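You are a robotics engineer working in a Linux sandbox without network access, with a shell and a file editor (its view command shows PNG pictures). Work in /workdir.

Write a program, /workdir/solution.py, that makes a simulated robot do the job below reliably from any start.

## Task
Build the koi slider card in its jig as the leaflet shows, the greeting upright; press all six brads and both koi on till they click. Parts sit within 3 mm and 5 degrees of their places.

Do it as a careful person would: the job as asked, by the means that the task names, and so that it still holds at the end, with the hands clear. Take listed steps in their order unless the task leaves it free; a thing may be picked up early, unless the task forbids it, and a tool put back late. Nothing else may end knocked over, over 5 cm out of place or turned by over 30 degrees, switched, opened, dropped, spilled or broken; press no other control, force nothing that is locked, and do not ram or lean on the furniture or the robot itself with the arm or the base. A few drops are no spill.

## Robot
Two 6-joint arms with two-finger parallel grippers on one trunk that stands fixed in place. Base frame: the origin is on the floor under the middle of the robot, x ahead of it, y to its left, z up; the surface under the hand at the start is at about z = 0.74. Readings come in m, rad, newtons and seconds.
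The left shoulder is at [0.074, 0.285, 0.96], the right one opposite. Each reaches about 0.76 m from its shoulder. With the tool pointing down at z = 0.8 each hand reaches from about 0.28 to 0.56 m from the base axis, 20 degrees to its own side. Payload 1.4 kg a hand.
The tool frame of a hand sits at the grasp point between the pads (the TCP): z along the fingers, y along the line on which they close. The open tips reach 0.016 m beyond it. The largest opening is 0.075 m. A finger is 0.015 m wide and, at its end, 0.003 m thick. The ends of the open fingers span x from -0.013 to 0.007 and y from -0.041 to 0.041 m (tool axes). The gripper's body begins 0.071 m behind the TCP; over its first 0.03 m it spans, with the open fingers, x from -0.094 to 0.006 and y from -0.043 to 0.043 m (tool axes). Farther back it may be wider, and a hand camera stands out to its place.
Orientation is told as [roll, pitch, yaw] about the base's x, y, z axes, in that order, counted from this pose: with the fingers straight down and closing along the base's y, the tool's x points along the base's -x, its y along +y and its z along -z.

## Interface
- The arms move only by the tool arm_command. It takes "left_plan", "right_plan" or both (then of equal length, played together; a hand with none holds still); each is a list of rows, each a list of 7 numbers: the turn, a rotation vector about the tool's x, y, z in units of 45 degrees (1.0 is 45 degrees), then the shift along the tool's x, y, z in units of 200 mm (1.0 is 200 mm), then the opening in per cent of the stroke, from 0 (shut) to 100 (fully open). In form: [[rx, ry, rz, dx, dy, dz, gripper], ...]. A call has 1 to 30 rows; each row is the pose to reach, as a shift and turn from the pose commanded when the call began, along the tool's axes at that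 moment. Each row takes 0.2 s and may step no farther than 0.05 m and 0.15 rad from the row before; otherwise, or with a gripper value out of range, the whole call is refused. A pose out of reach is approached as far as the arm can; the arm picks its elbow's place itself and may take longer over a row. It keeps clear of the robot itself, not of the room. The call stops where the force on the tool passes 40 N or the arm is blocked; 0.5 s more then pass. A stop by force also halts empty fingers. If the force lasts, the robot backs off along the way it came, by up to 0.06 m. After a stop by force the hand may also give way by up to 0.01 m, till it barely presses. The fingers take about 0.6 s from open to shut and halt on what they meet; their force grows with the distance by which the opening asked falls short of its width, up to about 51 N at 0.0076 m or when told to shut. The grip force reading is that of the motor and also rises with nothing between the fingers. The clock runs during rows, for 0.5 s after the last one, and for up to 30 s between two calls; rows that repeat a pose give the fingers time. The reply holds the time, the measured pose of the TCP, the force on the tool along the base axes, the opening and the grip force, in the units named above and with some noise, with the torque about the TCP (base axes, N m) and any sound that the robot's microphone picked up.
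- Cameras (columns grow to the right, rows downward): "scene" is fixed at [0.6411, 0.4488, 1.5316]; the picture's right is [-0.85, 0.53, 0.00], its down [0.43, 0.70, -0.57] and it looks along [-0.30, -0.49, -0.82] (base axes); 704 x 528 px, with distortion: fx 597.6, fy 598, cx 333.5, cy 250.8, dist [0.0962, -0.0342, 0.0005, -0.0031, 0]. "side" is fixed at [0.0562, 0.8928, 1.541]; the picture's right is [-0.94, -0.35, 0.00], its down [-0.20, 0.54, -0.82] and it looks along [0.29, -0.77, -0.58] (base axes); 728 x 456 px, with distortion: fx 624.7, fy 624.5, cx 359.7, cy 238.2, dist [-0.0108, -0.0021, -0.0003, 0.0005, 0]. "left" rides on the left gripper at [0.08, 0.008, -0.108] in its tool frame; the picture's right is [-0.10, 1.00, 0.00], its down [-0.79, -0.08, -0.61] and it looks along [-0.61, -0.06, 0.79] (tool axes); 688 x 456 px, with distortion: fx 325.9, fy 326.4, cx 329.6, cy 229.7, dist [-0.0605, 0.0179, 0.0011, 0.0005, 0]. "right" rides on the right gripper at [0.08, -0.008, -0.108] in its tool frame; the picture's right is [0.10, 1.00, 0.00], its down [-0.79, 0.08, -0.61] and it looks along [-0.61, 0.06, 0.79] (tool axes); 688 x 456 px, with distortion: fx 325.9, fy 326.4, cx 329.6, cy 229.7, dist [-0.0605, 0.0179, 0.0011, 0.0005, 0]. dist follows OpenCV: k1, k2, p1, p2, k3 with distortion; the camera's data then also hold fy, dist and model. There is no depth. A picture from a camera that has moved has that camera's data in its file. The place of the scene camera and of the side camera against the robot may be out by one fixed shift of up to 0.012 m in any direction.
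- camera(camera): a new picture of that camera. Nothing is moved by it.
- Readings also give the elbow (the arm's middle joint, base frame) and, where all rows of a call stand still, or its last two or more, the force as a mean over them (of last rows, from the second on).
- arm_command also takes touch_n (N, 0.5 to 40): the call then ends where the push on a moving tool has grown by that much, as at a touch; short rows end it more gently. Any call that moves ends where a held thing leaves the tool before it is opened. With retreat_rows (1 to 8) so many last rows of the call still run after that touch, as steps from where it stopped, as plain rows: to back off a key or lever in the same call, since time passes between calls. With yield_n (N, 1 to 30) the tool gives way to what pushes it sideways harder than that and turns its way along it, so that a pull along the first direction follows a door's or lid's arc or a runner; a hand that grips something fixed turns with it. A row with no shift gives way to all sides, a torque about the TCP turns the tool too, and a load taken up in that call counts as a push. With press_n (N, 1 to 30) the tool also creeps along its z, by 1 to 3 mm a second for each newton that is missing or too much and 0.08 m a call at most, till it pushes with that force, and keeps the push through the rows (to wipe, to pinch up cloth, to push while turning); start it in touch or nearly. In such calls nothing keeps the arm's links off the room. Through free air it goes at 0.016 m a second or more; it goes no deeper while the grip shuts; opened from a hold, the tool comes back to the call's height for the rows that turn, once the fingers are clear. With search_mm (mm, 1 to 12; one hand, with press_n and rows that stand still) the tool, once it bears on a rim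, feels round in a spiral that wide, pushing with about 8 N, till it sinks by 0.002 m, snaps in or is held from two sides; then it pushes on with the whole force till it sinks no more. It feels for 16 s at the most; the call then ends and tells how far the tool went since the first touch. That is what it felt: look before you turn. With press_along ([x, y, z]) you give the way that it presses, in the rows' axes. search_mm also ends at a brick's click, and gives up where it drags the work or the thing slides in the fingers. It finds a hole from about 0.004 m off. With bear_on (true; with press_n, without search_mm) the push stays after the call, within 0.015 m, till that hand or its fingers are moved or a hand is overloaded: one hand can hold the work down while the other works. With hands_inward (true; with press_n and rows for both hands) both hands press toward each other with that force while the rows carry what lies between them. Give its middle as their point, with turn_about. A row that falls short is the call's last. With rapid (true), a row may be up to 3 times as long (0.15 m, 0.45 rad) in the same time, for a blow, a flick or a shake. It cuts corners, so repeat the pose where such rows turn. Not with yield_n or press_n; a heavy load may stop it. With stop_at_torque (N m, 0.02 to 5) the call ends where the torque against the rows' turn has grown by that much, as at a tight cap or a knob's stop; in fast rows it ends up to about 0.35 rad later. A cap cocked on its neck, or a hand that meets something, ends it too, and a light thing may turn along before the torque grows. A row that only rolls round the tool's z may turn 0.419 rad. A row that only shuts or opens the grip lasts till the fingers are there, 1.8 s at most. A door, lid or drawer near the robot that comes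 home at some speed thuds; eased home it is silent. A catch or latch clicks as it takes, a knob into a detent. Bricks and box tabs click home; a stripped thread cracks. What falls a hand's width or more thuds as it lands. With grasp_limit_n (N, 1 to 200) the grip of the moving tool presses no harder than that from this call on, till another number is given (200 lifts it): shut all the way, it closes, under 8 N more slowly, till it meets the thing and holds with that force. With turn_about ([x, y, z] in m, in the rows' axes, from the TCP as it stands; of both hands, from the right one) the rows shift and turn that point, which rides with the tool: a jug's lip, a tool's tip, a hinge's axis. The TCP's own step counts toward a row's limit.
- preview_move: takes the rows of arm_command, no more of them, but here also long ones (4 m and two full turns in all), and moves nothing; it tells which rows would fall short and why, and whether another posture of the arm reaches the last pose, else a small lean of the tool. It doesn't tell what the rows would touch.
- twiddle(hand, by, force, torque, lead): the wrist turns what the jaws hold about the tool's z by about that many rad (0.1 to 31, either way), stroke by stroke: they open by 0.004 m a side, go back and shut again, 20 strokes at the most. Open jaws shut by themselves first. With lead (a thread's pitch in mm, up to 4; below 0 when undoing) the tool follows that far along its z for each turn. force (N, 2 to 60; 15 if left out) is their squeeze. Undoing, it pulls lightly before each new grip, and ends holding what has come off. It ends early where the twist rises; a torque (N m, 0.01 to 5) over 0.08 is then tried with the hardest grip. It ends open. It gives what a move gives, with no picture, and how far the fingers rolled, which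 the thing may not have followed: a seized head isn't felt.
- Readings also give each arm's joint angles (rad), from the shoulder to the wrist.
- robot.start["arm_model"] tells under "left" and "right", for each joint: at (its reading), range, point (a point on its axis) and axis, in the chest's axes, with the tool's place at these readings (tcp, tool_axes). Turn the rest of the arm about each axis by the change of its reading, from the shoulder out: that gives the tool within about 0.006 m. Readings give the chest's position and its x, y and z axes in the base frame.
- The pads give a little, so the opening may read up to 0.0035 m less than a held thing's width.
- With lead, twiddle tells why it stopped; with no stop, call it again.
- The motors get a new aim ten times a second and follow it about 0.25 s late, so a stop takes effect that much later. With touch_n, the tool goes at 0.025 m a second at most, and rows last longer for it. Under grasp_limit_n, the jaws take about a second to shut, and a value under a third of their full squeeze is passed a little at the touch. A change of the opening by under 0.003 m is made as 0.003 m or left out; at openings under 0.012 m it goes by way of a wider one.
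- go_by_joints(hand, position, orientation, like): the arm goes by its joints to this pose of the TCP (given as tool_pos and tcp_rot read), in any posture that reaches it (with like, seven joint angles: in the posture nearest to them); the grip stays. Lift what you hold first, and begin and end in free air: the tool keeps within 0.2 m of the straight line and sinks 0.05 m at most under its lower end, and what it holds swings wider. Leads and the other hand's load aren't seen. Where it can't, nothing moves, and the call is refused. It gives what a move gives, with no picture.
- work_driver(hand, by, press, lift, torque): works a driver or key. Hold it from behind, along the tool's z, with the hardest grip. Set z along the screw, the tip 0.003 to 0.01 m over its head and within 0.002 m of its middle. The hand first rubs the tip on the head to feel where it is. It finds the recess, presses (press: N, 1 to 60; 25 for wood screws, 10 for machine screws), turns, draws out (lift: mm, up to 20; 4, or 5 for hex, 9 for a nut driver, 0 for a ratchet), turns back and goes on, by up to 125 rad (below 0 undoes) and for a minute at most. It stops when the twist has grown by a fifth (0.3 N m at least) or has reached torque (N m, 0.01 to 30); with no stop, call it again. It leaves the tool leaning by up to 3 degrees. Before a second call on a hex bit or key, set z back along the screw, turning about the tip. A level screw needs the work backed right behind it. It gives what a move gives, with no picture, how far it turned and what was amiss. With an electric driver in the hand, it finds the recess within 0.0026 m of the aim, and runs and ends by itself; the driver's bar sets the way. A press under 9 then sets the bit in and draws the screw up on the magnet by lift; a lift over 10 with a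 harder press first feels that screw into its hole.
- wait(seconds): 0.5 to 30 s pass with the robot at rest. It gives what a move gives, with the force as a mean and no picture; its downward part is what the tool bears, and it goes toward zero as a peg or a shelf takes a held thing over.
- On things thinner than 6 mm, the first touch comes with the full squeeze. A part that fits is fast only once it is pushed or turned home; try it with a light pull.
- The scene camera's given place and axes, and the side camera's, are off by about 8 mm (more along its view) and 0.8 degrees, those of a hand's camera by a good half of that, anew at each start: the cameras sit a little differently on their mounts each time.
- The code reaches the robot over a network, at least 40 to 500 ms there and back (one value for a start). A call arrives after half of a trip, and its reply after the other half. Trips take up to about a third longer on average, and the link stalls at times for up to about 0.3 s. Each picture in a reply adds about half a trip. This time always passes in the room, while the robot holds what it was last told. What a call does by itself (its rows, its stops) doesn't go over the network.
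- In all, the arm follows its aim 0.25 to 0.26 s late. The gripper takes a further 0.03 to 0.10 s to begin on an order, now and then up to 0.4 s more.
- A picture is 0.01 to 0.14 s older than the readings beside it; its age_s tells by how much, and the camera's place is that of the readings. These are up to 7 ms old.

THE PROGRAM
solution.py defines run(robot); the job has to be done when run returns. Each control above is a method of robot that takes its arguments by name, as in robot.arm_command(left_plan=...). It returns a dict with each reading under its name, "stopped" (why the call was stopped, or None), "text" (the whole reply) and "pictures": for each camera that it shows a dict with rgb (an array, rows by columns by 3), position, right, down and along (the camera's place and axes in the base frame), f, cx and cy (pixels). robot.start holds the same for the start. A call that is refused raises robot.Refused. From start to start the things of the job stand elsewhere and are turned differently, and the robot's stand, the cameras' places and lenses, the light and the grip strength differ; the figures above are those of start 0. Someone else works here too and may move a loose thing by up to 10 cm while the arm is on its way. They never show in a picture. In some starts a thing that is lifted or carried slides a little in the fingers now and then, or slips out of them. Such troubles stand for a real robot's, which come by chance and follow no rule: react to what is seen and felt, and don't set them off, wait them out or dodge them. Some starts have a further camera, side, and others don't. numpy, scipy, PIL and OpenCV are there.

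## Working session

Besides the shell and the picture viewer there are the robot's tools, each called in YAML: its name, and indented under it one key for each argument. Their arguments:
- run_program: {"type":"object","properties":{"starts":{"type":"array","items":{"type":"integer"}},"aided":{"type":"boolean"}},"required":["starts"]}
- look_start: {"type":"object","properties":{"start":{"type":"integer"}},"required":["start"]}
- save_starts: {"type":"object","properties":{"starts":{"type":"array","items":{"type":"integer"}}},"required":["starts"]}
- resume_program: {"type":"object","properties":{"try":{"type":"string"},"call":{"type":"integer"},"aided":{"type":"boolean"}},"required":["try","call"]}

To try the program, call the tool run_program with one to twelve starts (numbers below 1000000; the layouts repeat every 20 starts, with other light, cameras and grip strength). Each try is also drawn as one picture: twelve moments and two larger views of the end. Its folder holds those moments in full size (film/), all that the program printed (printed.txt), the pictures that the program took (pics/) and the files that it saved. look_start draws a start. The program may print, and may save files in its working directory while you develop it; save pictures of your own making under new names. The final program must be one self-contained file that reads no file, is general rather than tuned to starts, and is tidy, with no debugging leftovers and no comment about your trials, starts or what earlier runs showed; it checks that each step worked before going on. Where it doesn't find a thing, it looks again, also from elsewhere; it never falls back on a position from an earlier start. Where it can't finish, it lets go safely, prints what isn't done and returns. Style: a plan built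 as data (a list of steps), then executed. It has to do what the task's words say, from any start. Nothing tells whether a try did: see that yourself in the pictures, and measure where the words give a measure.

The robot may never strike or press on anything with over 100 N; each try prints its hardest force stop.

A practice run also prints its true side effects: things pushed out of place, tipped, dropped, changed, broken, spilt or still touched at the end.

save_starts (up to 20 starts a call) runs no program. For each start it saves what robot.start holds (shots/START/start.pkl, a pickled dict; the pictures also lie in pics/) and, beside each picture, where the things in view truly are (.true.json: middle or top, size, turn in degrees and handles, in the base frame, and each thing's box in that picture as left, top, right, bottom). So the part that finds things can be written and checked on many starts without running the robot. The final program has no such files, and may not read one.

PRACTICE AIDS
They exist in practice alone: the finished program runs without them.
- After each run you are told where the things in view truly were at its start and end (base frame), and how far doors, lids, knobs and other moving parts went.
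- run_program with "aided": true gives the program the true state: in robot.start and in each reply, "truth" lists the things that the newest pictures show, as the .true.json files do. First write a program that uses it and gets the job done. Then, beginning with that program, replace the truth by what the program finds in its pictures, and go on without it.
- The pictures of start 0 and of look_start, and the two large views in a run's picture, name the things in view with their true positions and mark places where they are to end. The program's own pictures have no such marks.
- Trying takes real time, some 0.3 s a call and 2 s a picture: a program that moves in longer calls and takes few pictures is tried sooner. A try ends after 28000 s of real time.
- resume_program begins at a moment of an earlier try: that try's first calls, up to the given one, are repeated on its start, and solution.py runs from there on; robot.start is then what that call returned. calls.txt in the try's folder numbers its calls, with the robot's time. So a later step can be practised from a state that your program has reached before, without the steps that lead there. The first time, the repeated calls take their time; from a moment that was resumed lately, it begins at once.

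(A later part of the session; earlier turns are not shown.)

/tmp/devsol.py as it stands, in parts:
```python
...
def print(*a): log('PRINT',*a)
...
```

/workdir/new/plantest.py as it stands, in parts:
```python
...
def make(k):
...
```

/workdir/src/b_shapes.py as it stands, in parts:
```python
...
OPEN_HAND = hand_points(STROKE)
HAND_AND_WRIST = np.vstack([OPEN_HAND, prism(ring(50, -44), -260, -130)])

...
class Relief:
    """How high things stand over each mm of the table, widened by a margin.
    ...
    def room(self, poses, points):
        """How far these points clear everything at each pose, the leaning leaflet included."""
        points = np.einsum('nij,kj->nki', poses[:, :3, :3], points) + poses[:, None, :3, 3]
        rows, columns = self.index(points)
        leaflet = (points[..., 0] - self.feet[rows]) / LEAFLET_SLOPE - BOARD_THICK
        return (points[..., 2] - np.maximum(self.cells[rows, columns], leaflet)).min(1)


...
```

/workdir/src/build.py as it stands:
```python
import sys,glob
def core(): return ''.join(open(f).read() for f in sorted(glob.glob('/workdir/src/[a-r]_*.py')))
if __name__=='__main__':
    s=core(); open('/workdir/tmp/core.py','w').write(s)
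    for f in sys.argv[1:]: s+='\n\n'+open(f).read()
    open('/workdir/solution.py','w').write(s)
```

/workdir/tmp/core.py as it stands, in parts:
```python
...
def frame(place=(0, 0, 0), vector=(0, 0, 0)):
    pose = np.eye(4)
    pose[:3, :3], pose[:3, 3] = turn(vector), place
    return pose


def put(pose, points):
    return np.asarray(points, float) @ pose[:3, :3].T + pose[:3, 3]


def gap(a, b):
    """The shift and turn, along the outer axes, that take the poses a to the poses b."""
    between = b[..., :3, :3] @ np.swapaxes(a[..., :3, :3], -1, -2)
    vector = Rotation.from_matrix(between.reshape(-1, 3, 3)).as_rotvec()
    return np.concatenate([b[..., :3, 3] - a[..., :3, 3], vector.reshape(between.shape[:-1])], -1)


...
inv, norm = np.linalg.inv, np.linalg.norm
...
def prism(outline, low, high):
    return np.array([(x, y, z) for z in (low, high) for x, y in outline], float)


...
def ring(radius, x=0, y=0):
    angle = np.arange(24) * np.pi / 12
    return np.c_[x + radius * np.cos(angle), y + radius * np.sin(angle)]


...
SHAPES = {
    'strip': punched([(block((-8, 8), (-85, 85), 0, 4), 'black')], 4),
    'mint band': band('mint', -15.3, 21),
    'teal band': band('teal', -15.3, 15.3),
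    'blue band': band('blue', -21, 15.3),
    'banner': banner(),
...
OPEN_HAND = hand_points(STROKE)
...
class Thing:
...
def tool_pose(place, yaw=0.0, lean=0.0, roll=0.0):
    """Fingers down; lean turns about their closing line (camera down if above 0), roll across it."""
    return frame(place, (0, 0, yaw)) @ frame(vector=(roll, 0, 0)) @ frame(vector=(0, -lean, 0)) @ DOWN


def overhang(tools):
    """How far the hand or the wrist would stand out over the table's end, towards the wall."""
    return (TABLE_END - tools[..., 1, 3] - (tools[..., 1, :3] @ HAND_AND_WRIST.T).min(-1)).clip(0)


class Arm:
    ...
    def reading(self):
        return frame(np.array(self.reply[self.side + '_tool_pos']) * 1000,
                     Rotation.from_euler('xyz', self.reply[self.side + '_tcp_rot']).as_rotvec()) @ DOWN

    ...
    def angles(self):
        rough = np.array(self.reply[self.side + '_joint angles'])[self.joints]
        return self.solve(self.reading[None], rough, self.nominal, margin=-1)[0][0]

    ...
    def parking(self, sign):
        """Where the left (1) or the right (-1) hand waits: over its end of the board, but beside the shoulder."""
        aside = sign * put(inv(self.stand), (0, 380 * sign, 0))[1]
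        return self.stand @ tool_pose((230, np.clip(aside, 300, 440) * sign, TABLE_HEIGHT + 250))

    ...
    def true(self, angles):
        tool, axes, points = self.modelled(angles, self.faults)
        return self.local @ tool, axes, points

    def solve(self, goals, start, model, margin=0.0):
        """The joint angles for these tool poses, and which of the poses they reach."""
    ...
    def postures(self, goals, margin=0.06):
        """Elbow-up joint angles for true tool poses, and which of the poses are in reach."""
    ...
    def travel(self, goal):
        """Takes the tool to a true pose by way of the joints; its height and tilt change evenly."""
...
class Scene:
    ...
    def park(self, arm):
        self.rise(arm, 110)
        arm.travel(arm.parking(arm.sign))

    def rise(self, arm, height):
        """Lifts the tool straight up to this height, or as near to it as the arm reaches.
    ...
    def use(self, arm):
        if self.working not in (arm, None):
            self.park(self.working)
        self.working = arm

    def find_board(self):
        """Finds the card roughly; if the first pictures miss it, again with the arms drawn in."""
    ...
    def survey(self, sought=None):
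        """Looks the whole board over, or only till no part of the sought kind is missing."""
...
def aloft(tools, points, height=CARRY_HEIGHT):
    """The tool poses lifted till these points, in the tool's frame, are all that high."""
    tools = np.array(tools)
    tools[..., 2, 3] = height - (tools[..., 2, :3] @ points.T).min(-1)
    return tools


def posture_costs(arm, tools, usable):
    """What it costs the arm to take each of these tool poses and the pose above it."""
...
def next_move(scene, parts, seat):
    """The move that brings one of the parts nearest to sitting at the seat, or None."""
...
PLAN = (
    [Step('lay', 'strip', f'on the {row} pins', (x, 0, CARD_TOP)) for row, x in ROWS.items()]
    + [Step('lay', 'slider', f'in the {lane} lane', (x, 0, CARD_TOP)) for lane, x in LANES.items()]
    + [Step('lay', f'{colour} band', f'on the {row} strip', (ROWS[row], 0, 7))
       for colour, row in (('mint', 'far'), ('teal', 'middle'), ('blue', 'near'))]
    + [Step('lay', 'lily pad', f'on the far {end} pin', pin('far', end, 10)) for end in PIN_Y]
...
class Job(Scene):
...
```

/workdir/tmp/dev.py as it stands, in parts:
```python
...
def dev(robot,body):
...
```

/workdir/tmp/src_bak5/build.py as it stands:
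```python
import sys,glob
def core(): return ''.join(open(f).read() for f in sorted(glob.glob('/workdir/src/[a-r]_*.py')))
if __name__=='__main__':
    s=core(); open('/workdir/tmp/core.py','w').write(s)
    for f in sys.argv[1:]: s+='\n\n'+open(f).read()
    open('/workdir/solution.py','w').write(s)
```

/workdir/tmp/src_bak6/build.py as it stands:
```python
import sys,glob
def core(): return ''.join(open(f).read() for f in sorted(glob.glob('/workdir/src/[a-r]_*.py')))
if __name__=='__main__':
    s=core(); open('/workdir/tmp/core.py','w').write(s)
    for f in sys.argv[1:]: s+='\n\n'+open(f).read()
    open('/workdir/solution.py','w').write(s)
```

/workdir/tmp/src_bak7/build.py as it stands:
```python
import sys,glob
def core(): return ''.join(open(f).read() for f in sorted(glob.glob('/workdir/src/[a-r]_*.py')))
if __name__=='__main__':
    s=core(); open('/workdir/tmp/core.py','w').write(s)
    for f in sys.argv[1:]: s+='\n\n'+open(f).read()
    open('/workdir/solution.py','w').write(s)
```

```bash
cd /workdir/tmp; cat > wall3.py <<'E'
import sys
from plantest import *
rng=np.random.default_rng(1)
real=core.overhang
# planning beside the wall, with and without the limit
for k in eval(sys.argv[1]):
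    out=[]
    for name,x,y,z in (('brad',-180,-480,-9),('brad',-60,-470,-9),('brad',60,-450,-9),('lily pad',-170,-390,-9),('koi',-100,-392,-9),('strip',40,-345,0)):
        res=[]
        for on in (1,0):
            core.overhang=real if on else (lambda t:0*t[...,1,3])
            S=make(k); S.loose=[p for p in S.loose if p.kind!=name and norm(p.pose[:2,3]-(x,y))>60]
            p=Thing(name,SHAPES[name],frame((x,y,z),(0,0,0.3))); S.loose.append(p)
            st=[s for s in PLAN if s.kind==name][0]
            t=time.time(); m=next_move(S,[p],frame(st.seat))
            if m is None: res.append('NONE'); continue
            q,_=m.arm.postures([p.pose@m.hold],0); jy=m.arm.true(q)[2][0,2:,1].min()
            res.append('%s%.1f j%.0f'%(m.action[:3],m.cost,jy))
            if on and real(p.pose@m.hold)==0 and jy>-470: break
        out.append(name[:4]+' '+' / '.join(res))
    print(k,' | '.join(out),flush=True)
E
(python3 wall3.py "[17,1,6,9,0]" > w3a.txt 2>&1 &  python3 wall3.py "[2,3,11,14,16]" > w3b.txt 2>&1; wait); cat w3a.txt w3b.txt
```

```text
17 brad set0.4 j-498 / set0.4 j-498 | brad set0.4 j-472 / set0.4 j-472 | brad set0.5 j-425 | lily set1.1 j-402 | koi set1.5 j-430 | stri set0.6 j-373
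1 brad set0.3 j-504 / set0.3 j-504 | brad set0.3 j-490 / set0.3 j-490 | brad set0.3 j-408 | lily set1.1 j-376 | koi set1.9 j-415 | stri set0.6 j-349
6 brad set0.5 j-487 / set0.5 j-512 | brad set0.5 j-393 | brad set1.1 j-453 | lily set1.5 j-490 / set1.5 j-490 | koi set1.9 j-421 | stri set1.2 j-356
9 brad set0.6 j-454 | brad set0.6 j-397 | brad set0.6 j-450 | lily set1.1 j-400 | koi set1.5 j-429 | stri set1.0 j-376
0 brad sea0.7 j-460 | brad sea0.7 j-464 | brad sea0.7 j-439 | lily sea1.8 j-457 | koi sea1.5 j-486 / sea1.5 j-486 | stri set0.8 j-290
2 brad sea0.3 j-526 / sea0.3 j-545 | brad sea0.2 j-504 / sea0.2 j-526 | brad sea0.2 j-515 / sea0.2 j-507 | lily sea1.3 j-491 / sea1.3 j-491 | koi sea1.8 j-512 / set1.6 j-541 | stri set0.8 j-271
3 brad sea1.6 j-444 | brad sea1.6 j-432 | brad sea1.6 j-435 | lily sea2.6 j-467 | koi set1.3 j-452 | stri set1.1 j-274
11 brad sea1.1 j-443 | brad sea1.1 j-446 | brad sea1.1 j-423 | lily sea2.2 j-454 | koi set1.4 j-484 / set1.4 j-484 | stri set0.8 j-290
14 brad sea0.3 j-523 / sea0.3 j-560 | brad sea0.3 j-507 / sea0.3 j-544 | brad sea0.3 j-396 | lily set1.2 j-363 | koi set1.4 j-516 / set1.4 j-516 | stri set0.8 j-271
16 brad set0.6 j-493 / set0.6 j-541 | brad set0.6 j-476 / set0.6 j-476 | brad set0.6 j-452 | lily set1.1 j-355 | koi set1.3 j-353 | stri set0.6 j-324
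```

```bash
cd /workdir/tmp; cat > wall4.py <<'E'
from plantest import *
rng=np.random.default_rng(2)
# travel between allowed poses: the nearest that any joint comes to the wall, and the longest row
for k in (19,16,17,1,9,2,3,11):
    S=make(k); arm=S.arms[1]; rec=[]
    state={'q':arm.angles.copy()}
    type(arm).angles=property(lambda s:state['q'])
    def play(poses,**o):
        P=np.array([arm.command]+list(poses)); st=gap(P[:-1],P[1:]); q=state['q']; jy=[];oh=[]
        for p in poses:
            q=arm.solve(p[None],q,arm.nominal,margin=-1)[0][0]; t,_,pts=arm.true(q[None]); jy.append(pts[0,2:,1].min()); oh.append(overhang(t[0]))
        state['q']=q; arm.command=poses[-1]; rec.append((min(jy),max(oh),norm(st[:,:3],axis=1).max(),norm(st[:,3:],axis=1).max(),jy[:3]))
    arm.play=play
    q0=arm.true(state['q'][None])[2][0,2:,1].min()
    arm.travel(arm.parking(-1)); first=rec[0]; rec.clear()
    T=aloft([tool_pose((rng.uniform(-230,100),rng.uniform(-490,-330) if i%3 else rng.uniform(-330,50),0),rng.uniform(-3.1,3.1),rng.uniform(-.6,.7),rng.uniform(-.3,.3)) for i in range(900)],OPEN_HAND)
    T=T[posture_costs(arm,T,np.ones(len(T),bool))<3][:70]
    for t in T: arm.travel(t)
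    R=np.array([r[:4] for r in rec]); print(k,len(T),'start %.0f'%q0,np.round(first[4]),np.round(first[:4],2),'| joint %.0f overhang %.1f step %.1f turn %.3f'%(R[:,0].min(),*R[:,1:].max(0)),flush=True)
    del type(arm).angles
    type(arm).angles=property(lambda s:s.solve(s.reading[None],np.array(s.reply[s.side+'_joint angles'])[s.joints],s.nominal,margin=-1)[0][0])
E
python3 wall4.py
```

```text
19 70 start -536 [-503. -468. -435.] [-503.3     0.     33.78    0.  ] | joint -517 overhang 0.0 step 37.2 turn 0.131
16 70 start -529 [-496. -463. -430.] [-496.38    0.     31.89    0.  ] | joint -510 overhang 0.1 step 36.5 turn 0.131
17 70 start -346 [-365. -383. -400.] [-446.65    0.     35.44    0.  ] | joint -491 overhang 0.0 step 36.5 turn 0.131
1 70 start -344 [-359. -372. -383.] [-397.31    0.     34.38    0.  ] | joint -491 overhang 0.1 step 37.0 turn 0.130
9 70 start -381 [-397. -411. -425.] [-446.67    0.     34.71    0.  ] | joint -505 overhang 0.1 step 34.7 turn 0.131
2 70 start -268 [-299. -327. -354.] [-401.09    0.     28.86    0.  ] | joint -530 overhang 0.0 step 37.1 turn 0.131
3 70 start -469 [-448. -428. -412.] [-448.46    0.     21.88    0.  ] | joint -515 overhang 0.0 step 37.7 turn 0.131
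11 70 start -463 [-440. -419. -406.] [-439.79    0.     24.92    0.  ] | joint -519 overhang 0.0 step 37.2 turn 0.131
```

```bash
cd /workdir/src; sed -i 's/prism(ring(50, -44), -260, -130)/prism(ring(60, -44), -260, -130)/' b_shapes.py; python3 build.py; cd ../tmp; (python3 wall3.py "[17,1,6,0]" > w3a.txt 2>&1 &  python3 wall3.py "[2,3,14,16]" > w3b.txt 2>&1; wait); cat w3a.txt w3b.txt
cat > x_wall.py <<'E'
def body(robot):
    job=Job(robot); job.find_board(); job.survey()
    arm=job.arms[1]; job.use(arm); job.rise(arm,70); rng=np.random.default_rng(3)
    T=aloft([tool_pose((rng.uniform(-230,60),rng.uniform(-490,-380),0),rng.uniform(-3.1,3.1),rng.uniform(-.6,.7),rng.uniform(-.3,.3)) for i in range(2500)],OPEN_HAND)
    relief=Relief(job.things,5)
    T=T[posture_costs(arm,T,relief.room(T,OPEN_HAND)>3)<3]
    jy=arm.true(arm.postures(T)[0])[2][:,2:,1].min(1); hy=(T[:,1,:3]@OPEN_HAND.T).min(1)+T[:,1,3]
    order=np.c_[np.argsort(jy)[:16],np.argsort(hy)[:16]].ravel(); worst=[]
    for i in order:
        try: arm.travel(T[i])
        except Trouble as t: print(t); job.rise(arm,70)
        t,_,p=arm.true(arm.angles[None]); worst.append((p[0,2:,1].min(),put(t[0],OPEN_HAND)[:,1].min()))
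    job.park(arm)
    print('nearest joint, hand',np.min(worst,0).round(),'poses',len(order))
    print({l for c in REC.calls for l in c[2]['text'].split('\n') if 'leant' in l or 'block' in l or 'stops so far' in l})
def run(robot): dev(robot,body)
E
cd ../src; python3 build.py ../tmp/dev.py ../tmp/x_wall.py
```

```text
17 brad set0.4 j-498 / set0.4 j-498 | brad set0.4 j-472 / set0.4 j-472 | brad set0.5 j-425 | lily set1.1 j-402 | koi set1.5 j-430 | stri set0.6 j-373
1 brad set0.3 j-504 / set0.3 j-504 | brad set0.3 j-490 / set0.3 j-490 | brad set0.3 j-408 | lily set1.1 j-376 | koi set1.9 j-415 | stri set0.6 j-349
6 brad set0.5 j-487 / set0.5 j-512 | brad set0.5 j-393 | brad set1.1 j-453 | lily set1.8 j-436 | koi set1.9 j-421 | stri set1.2 j-356
0 brad sea0.7 j-460 | brad sea0.7 j-464 | brad sea0.7 j-439 | lily sea1.8 j-457 | koi sea1.5 j-486 / sea1.5 j-486 | stri set0.8 j-290
2 brad sea0.3 j-526 / sea0.3 j-545 | brad sea0.2 j-504 / sea0.2 j-526 | brad sea0.2 j-515 / sea0.2 j-507 | lily sea1.3 j-491 / sea1.3 j-491 | koi sho-5.7 j-410 | stri set0.8 j-271
3 brad sea1.6 j-444 | brad sea1.6 j-432 | brad sea1.6 j-435 | lily sea2.6 j-467 | koi set1.3 j-452 | stri set1.1 j-274
14 brad sea0.3 j-523 / sea0.3 j-560 | brad sea0.3 j-507 / sea0.3 j-544 | brad sea0.3 j-396 | lily set1.2 j-363 | koi set1.4 j-488 / set1.4 j-516 | stri set0.8 j-271
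16 brad set0.6 j-493 / set0.6 j-541 | brad set0.6 j-476 / set0.6 j-476 | brad set0.6 j-452 | lily set1.1 j-355 | koi set1.3 j-353 | stri set0.6 j-324
```

run_program:
  starts: [317,322,319,314]

```text
start 317: the program ran to its end; ended at 284 s after 78 calls; force stops 0; side effects: none; picture: runs/061_start317/film.png
truly, at the start (base frame, m): black spacer strip middle [0.559, -0.1, 0.761], turned -90.0 degrees; black spacer strip middle [0.511, -0.1, 0.761], turned -90.0 degrees; black spacer strip middle [0.463, -0.1, 0.761], turned -90.0 degrees; mint green inked band middle [0.472, 0.39, 0.76], turned -90.0 degrees; teal inked band middle [0.397, 0.39, 0.76], turned -90.0 degrees; blue inked band middle [0.547, 0.39, 0.76], turned -90.0 degrees; greeting banner middle [0.327, 0.39, 0.76], turned -90.0 degrees; lily pad middle [0.327, -0.045, 0.76], turned -90.0 degrees; white slider middle [0.377, 0.259, 0.755], turned 159.0 degrees; lily pad middle [0.327, -0.145, 0.76], turned -90.0 degrees; white slider middle [0.38, 0.2, 0.755], turned 20.0 degrees; orange koi middle [0.397, -0.042, 0.761], turned -90.0 degrees; orange koi middle [0.397, -0.142, 0.761], turned -90.0 degrees; gold brad middle [0.265, 0.445, 0.745], turned 126.0 degrees; gold brad middle [0.6, 0.134, 0.745], turned 14.0 degrees; gold brad middle [0.263, 0.292, 0.745], turned 45.0 degrees
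truly, at the end (base frame, m): black spacer strip middle [0.559, -0.1, 0.761], turned -90.0 degrees; black spacer strip middle [0.511, -0.1, 0.761], turned -90.0 degrees; black spacer strip middle [0.463, -0.1, 0.761], turned -90.0 degrees; mint green inked band middle [0.472, 0.39, 0.76], turned -90.0 degrees; teal inked band middle [0.397, 0.39, 0.76], turned -90.0 degrees; blue inked band middle [0.547, 0.39, 0.76], turned -90.0 degrees; greeting banner middle [0.327, 0.39, 0.76], turned -90.0 degrees; lily pad middle [0.327, -0.045, 0.76], turned -90.0 degrees; white slider middle [0.377, 0.259, 0.755], turned 159.0 degrees; lily pad middle [0.327, -0.145, 0.76], turned -90.0 degrees; white slider middle [0.38, 0.2, 0.755], turned 20.0 degrees; orange koi middle [0.397, -0.042, 0.761], turned -90.0 degrees; orange koi middle [0.397, -0.142, 0.761], turned -90.0 degrees; gold brad middle [0.265, 0.445, 0.745], turned 126.0 degrees; gold brad middle [0.6, 0.134, 0.745], turned 14.0 degrees; gold brad middle [0.263, 0.292, 0.745], turned 45.0 degrees
nearest joint, hand [-503. -571.] poses 32
set()

start 322: the program ran to its end; ended at 257 s after 78 calls; force stops 0; side effects: none; picture: runs/061_start322/film.png
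truly, at the start (base frame, m): black spacer strip middle [0.459, -0.3, 0.761], turned -90.0 degrees; black spacer strip middle [0.411, -0.3, 0.761], turned -90.0 degrees; black spacer strip middle [0.363, -0.3, 0.761], turned -90.0 degrees; mint green inked band middle [0.372, 0.19, 0.76], turned -90.0 degrees; teal inked band middle [0.297, 0.19, 0.76], turned -90.0 degrees; blue inked band middle [0.447, 0.19, 0.76], turned -90.0 degrees; greeting banner middle [0.227, 0.19, 0.76], turned -90.0 degrees; lily pad middle [0.227, -0.245, 0.76], turned -90.0 degrees; white slider middle [0.27, 0.017, 0.755], turned 124.0 degrees; lily pad middle [0.227, -0.345, 0.76], turned -90.0 degrees; white slider middle [0.27, -0.095, 0.755], turned -90.0 degrees; orange koi middle [0.297, -0.242, 0.761], turned -90.0 degrees; orange koi middle [0.297, -0.342, 0.761], turned -90.0 degrees; gold brad middle [0.169, -0.03, 0.745], turned -104.0 degrees; gold brad middle [0.182, -0.296, 0.754], turned -109.0 degrees; gold brad middle [0.221, -0.101, 0.754], turned 60.0 degrees
truly, at the end (base frame, m): black spacer strip middle [0.459, -0.3, 0.761], turned -90.0 degrees; black spacer strip middle [0.411, -0.3, 0.761], turned -90.0 degrees; black spacer strip middle [0.363, -0.3, 0.761], turned -90.0 degrees; mint green inked band middle [0.372, 0.19, 0.76], turned -90.0 degrees; teal inked band middle [0.297, 0.19, 0.76], turned -90.0 degrees; blue inked band middle [0.447, 0.19, 0.76], turned -90.0 degrees; greeting banner middle [0.227, 0.19, 0.76], turned -90.0 degrees; lily pad middle [0.227, -0.245, 0.76], turned -90.0 degrees; white slider middle [0.27, 0.017, 0.755], turned 124.0 degrees; lily pad middle [0.227, -0.345, 0.76], turned -90.0 degrees; white slider middle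 [0.27, -0.095, 0.755], turned -90.0 degrees; orange koi middle [0.297, -0.242, 0.761], turned -90.0 degrees; orange koi middle [0.297, -0.342, 0.761], turned -90.0 degrees; gold brad middle [0.169, -0.03, 0.745], turned -104.0 degrees; gold brad middle [0.182, -0.296, 0.754], turned -109.0 degrees; gold brad middle [0.221, -0.101, 0.754], turned 60.0 degrees
nearest joint, hand [-523. -570.] poses 32
set()

start 319: the program ran to its end; ended at 273 s after 78 calls; force stops 0; side effects: none; picture: runs/061_start319/film.png
truly, at the start (base frame, m): black spacer strip middle [0.559, -0.15, 0.761], turned -90.0 degrees; black spacer strip middle [0.511, -0.15, 0.761], turned -90.0 degrees; black spacer strip middle [0.463, -0.15, 0.761], turned -90.0 degrees; mint green inked band middle [0.472, 0.34, 0.76], turned -90.0 degrees; teal inked band middle [0.397, 0.34, 0.76], turned -90.0 degrees; blue inked band middle [0.547, 0.34, 0.76], turned -90.0 degrees; greeting banner middle [0.327, 0.34, 0.76], turned -90.0 degrees; lily pad middle [0.327, -0.095, 0.76], turned -90.0 degrees; white slider middle [0.378, 0.154, 0.755], turned 34.0 degrees; lily pad middle [0.327, -0.195, 0.76], turned -90.0 degrees; white slider middle [0.392, 0.201, 0.755], turned -176.0 degrees; orange koi middle [0.397, -0.092, 0.761], turned -90.0 degrees; orange koi middle [0.397, -0.192, 0.761], turned -90.0 degrees; gold brad middle [0.284, 0.241, 0.754], turned -124.0 degrees; gold brad middle [0.256, 0.092, 0.745], turned -47.0 degrees; gold brad middle [0.58, 0.048, 0.754], turned -46.0 degrees
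truly, at the end (base frame, m): black spacer strip middle [0.559, -0.15, 0.761], turned -90.0 degrees; black spacer strip middle [0.511, -0.15, 0.761], turned -90.0 degrees; black spacer strip middle [0.463, -0.15, 0.761], turned -90.0 degrees; mint green inked band middle [0.472, 0.34, 0.76], turned -90.0 degrees; teal inked band middle [0.397, 0.34, 0.76], turned -90.0 degrees; blue inked band middle [0.547, 0.34, 0.76], turned -90.0 degrees; greeting banner middle [0.327, 0.34, 0.76], turned -90.0 degrees; lily pad middle [0.327, -0.095, 0.76], turned -90.0 degrees; white slider middle [0.378, 0.154, 0.755], turned 34.0 degrees; lily pad middle [0.327, -0.195, 0.76], turned -90.0 degrees; white slider middle [0.392, 0.201, 0.755], turned -176.0 degrees; orange koi middle [0.397, -0.092, 0.761], turned -90.0 degrees; orange koi middle [0.397, -0.192, 0.761], turned -90.0 degrees; gold brad middle [0.284, 0.241, 0.754], turned -124.0 degrees; gold brad middle [0.256, 0.092, 0.745], turned -47.0 degrees; gold brad middle [0.58, 0.048, 0.754], turned -46.0 degrees
nearest joint, hand [-505. -570.] poses 32
set()

start 314: the program ran to its end; ended at 264 s after 78 calls; force stops 0; side effects: none; picture: runs/061_start314/film.png
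truly, at the start (base frame, m): black spacer strip middle [0.509, -0.3, 0.761], turned -90.0 degrees; black spacer strip middle [0.461, -0.3, 0.761], turned -90.0 degrees; black spacer strip middle [0.413, -0.3, 0.761], turned -90.0 degrees; mint green inked band middle [0.422, 0.19, 0.76], turned -90.0 degrees; teal inked band middle [0.347, 0.19, 0.76], turned -90.0 degrees; blue inked band middle [0.497, 0.19, 0.76], turned -90.0 degrees; greeting banner middle [0.277, 0.19, 0.76], turned -90.0 degrees; lily pad middle [0.277, -0.245, 0.76], turned -90.0 degrees; white slider middle [0.336, 0.022, 0.755], turned -60.0 degrees; lily pad middle [0.277, -0.345, 0.76], turned -90.0 degrees; white slider middle [0.32, -0.095, 0.755], turned -90.0 degrees; orange koi middle [0.347, -0.242, 0.761], turned -90.0 degrees; orange koi middle [0.347, -0.342, 0.761], turned -90.0 degrees; gold brad middle [0.205, 0.003, 0.745], turned 17.0 degrees; gold brad middle [0.229, -0.061, 0.754], turned -74.0 degrees; gold brad middle [0.33, -0.179, 0.754], turned 6.0 degrees
truly, at the end (base frame, m): black spacer strip middle [0.509, -0.3, 0.761], turned -90.0 degrees; black spacer strip middle [0.461, -0.3, 0.761], turned -90.0 degrees; black spacer strip middle [0.413, -0.3, 0.761], turned -90.0 degrees; mint green inked band middle [0.422, 0.19, 0.76], turned -90.0 degrees; teal inked band middle [0.347, 0.19, 0.76], turned -90.0 degrees; blue inked band middle [0.497, 0.19, 0.76], turned -90.0 degrees; greeting banner middle [0.277, 0.19, 0.76], turned -90.0 degrees; lily pad middle [0.277, -0.245, 0.76], turned -90.0 degrees; white slider middle [0.336, 0.022, 0.755], turned -60.0 degrees; lily pad middle [0.277, -0.345, 0.76], turned -90.0 degrees; white slider middle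 [0.32, -0.095, 0.755], turned -90.0 degrees; orange koi middle [0.347, -0.242, 0.761], turned -90.0 degrees; orange koi middle [0.347, -0.342, 0.761], turned -90.0 degrees; gold brad middle [0.205, 0.003, 0.745], turned 17.0 degrees; gold brad middle [0.229, -0.061, 0.754], turned -74.0 degrees; gold brad middle [0.33, -0.179, 0.754], turned 6.0 degrees
nearest joint, hand [-520. -571.] poses 32
set()
```

```bash
cd /workdir/tmp; cat > wall5.py <<'E'
import sys
from plantest import *
for k in eval(sys.argv[1]):
    rng=np.random.default_rng(5); out=[]
    for i in range(9):
        name,(x,y)=(('koi',(-90,-290)),('koi',(-90,-290)),('lily pad',(-160,-290)))[i%3]
        a=rng.uniform(-0.7,0.7); x,y=x+100*np.sin(a),y-100*np.cos(a); yaw=rng.uniform(-0.6,0.6); res=[]
        for r in (60,55,50,None):
            core.HAND_AND_WRIST=np.vstack([OPEN_HAND, prism(ring(r, -44), -260, -130)]) if r else np.zeros((1,3))
            S=make(k); S.loose=[p for p in S.loose if p.kind!=name and norm(p.pose[:2,3]-(x,y))>60]
            p=Thing(name,SHAPES[name],frame((x,y,0 if y>-362 else -9),(0,0,yaw))); S.loose.append(p)
            m=next_move(S,[p],frame([s for s in PLAN if s.kind==name][0].seat))
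            res.append('NONE' if m is None else '%s%.1f'%(m.action[:3],m.cost))
            if m and m.action!='shove': break
        out.append('%s(%.0f,%.0f) '%(name[:3],x,y)+'/'.join(res))
    print(k,' | '.join(out),flush=True)
E
(timeout 500 python3 wall5.py "[2,0,17]" > w3a.txt 2>&1 & timeout 500 python3 wall5.py "[14,6,12]" > w3b.txt 2>&1; wait); cat w3a.txt w3b.txt
```

```text
2 koi(-49,-381) sea1.8 | koi(-88,-390) sea1.2 | lil(-218,-371) NONE/NONE/NONE/NONE | koi(-103,-389) sea1.2 | koi(-149,-371) NONE/NONE/NONE/NONE | lil(-139,-388) sea1.4 | koi(-99,-390) sea1.8 | koi(-37,-375) NONE/NONE/NONE/set1.7 | lil(-175,-389) set1.3
0 koi(-49,-381) sea1.5 | koi(-88,-390) sea1.5 | lil(-218,-371) set1.2 | koi(-103,-389) sea1.5 | koi(-149,-371) NONE/NONE/NONE/NONE | lil(-139,-388) sea1.8 | koi(-99,-390) sea1.5 | koi(-37,-375) set1.9 | lil(-175,-389) sea1.8
17 koi(-49,-381) set1.6 | koi(-88,-390) set1.5 | lil(-218,-371) set1.1 | koi(-103,-389) set1.5 | koi(-149,-371) NONE/NONE/NONE/NONE | lil(-139,-388) set1.2 | koi(-99,-390) set1.3 | koi(-37,-375) set1.9 | lil(-175,-389) set1.1
14 koi(-49,-381) set1.4 | koi(-88,-390) sea1.2 | lil(-218,-371) set1.4 | koi(-103,-389) sea1.2 | koi(-149,-371) NONE/NONE/NONE/NONE | lil(-139,-388) sea1.5 | koi(-99,-390) set1.4 | koi(-37,-375) set2.0 | lil(-175,-389) set1.2
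6 koi(-49,-381) set2.3 | koi(-88,-390) set1.8 | lil(-218,-371) set1.8 | koi(-103,-389) set1.8 | koi(-149,-371) NONE/NONE/NONE/NONE | lil(-139,-388) set1.8 | koi(-99,-390) sho-7.8/sho-7.8/sho-7.8/sho-7.8 | koi(-37,-375) set3.0 | lil(-175,-389) set1.8
12 koi(-49,-381) set1.3 | koi(-88,-390) set1.2 | lil(-218,-371) set1.2 | koi(-103,-389) set1.2 | koi(-149,-371) NONE/NONE/NONE/NONE | lil(-139,-388) set1.2 | koi(-99,-390) set1.7 | koi(-37,-375) set1.9 | lil(-175,-389) set1.2
```

```bash
cd /workdir/src; python3 build.py; cd ..; cp solution.py tmp/sol_062.py; awk 'length>120' solution.py; grep -n -E "pickle|truth|open\(" solution.py; diff tmp/sol_059.py solution.py | grep '^>'
```

```text
> TABLE_HEIGHT, TABLE_END = 740, -570          # a wall stands just beyond its right end
> HAND_AND_WRIST = np.vstack([OPEN_HAND, prism(ring(60, -44), -260, -130)])
> def overhang(tools):
>     """How far the hand or the wrist would stand out over the table's end, towards the wall."""
>     return (TABLE_END - tools[..., 1, 3] - (tools[..., 1, :3] @ HAND_AND_WRIST.T).min(-1)).clip(0)
> 
> 
>         """A quick test that rules out tool poses: too tilted, too far, or near the robot, other hand or wall."""
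>         usable[usable] = self.overlap(tools[usable]) + overhang(tools[usable]) == 0
>     def kept_clear(self, tools, least=0.0):
>         """The tool poses shifted off the ledge, at least so far, and off the wall."""
>         tools[..., 1, 3] += overhang(tools)
>         angles, reached = self.solve(self.kept_clear([goal]), self.angles, self.true)
>         poses = self.kept_clear(poses, wanted - leeway)
>         tools = np.vstack([tools[usable], arm.kept_clear(aloft(tools[usable], OPEN_HAND))])
```

run_program:
  starts: [317]

```text
start 317: the program ran to its end; ended at 2015 s after 1041 calls; force stops 0; side effects: none; picture: runs/062_start317/film.png
truly, at the start (base frame, m): black spacer strip middle [0.559, -0.1, 0.761], turned -90.0 degrees; black spacer strip middle [0.511, -0.1, 0.761], turned -90.0 degrees; black spacer strip middle [0.463, -0.1, 0.761], turned -90.0 degrees; mint green inked band middle [0.472, 0.39, 0.76], turned -90.0 degrees; teal inked band middle [0.397, 0.39, 0.76], turned -90.0 degrees; blue inked band middle [0.547, 0.39, 0.76], turned -90.0 degrees; greeting banner middle [0.327, 0.39, 0.76], turned -90.0 degrees; lily pad middle [0.327, -0.045, 0.76], turned -90.0 degrees; white slider middle [0.377, 0.259, 0.755], turned 159.0 degrees; lily pad middle [0.327, -0.145, 0.76], turned -90.0 degrees; white slider middle [0.38, 0.2, 0.755], turned 20.0 degrees; orange koi middle [0.397, -0.042, 0.761], turned -90.0 degrees; orange koi middle [0.397, -0.142, 0.761], turned -90.0 degrees; gold brad middle [0.265, 0.445, 0.745], turned 126.0 degrees; gold brad middle [0.6, 0.134, 0.745], turned 14.0 degrees; gold brad middle [0.263, 0.292, 0.745], turned 45.0 degrees
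truly, at the end (base frame, m): black spacer strip middle [0.443, 0.145, 0.754], turned -90.0 degrees; black spacer strip middle [0.487, 0.145, 0.754], turned -90.0 degrees; black spacer strip middle [0.532, 0.144, 0.754], turned -90.0 degrees; mint green inked band middle [0.531, 0.145, 0.757], turned -90.0 degrees; teal inked band middle [0.487, 0.144, 0.757], turned -90.0 degrees; blue inked band middle [0.444, 0.145, 0.757], turned -90.0 degrees; greeting banner middle [0.443, 0.144, 0.76], turned -90.0 degrees; lily pad middle [0.532, 0.219, 0.76], turned -93.0 degrees; white slider middle [0.509, 0.145, 0.758], turned 96.0 degrees; lily pad middle [0.53, 0.071, 0.76], turned -88.0 degrees; white slider middle [0.465, 0.143, 0.758], turned 9.0 degrees; orange koi middle [0.509, 0.147, 0.764], turned -92.0 degrees; orange koi middle [0.465, 0.146, 0.764], turned -90.0 degrees; gold brad middle [0.443, 0.219, 0.768], turned 108.0 degrees; gold brad middle [0.487, 0.219, 0.765], turned 1.0 degrees; gold brad middle [0.531, 0.071, 0.768], turned -89.0 degrees
press koi on the far slider: the koi does not click
```

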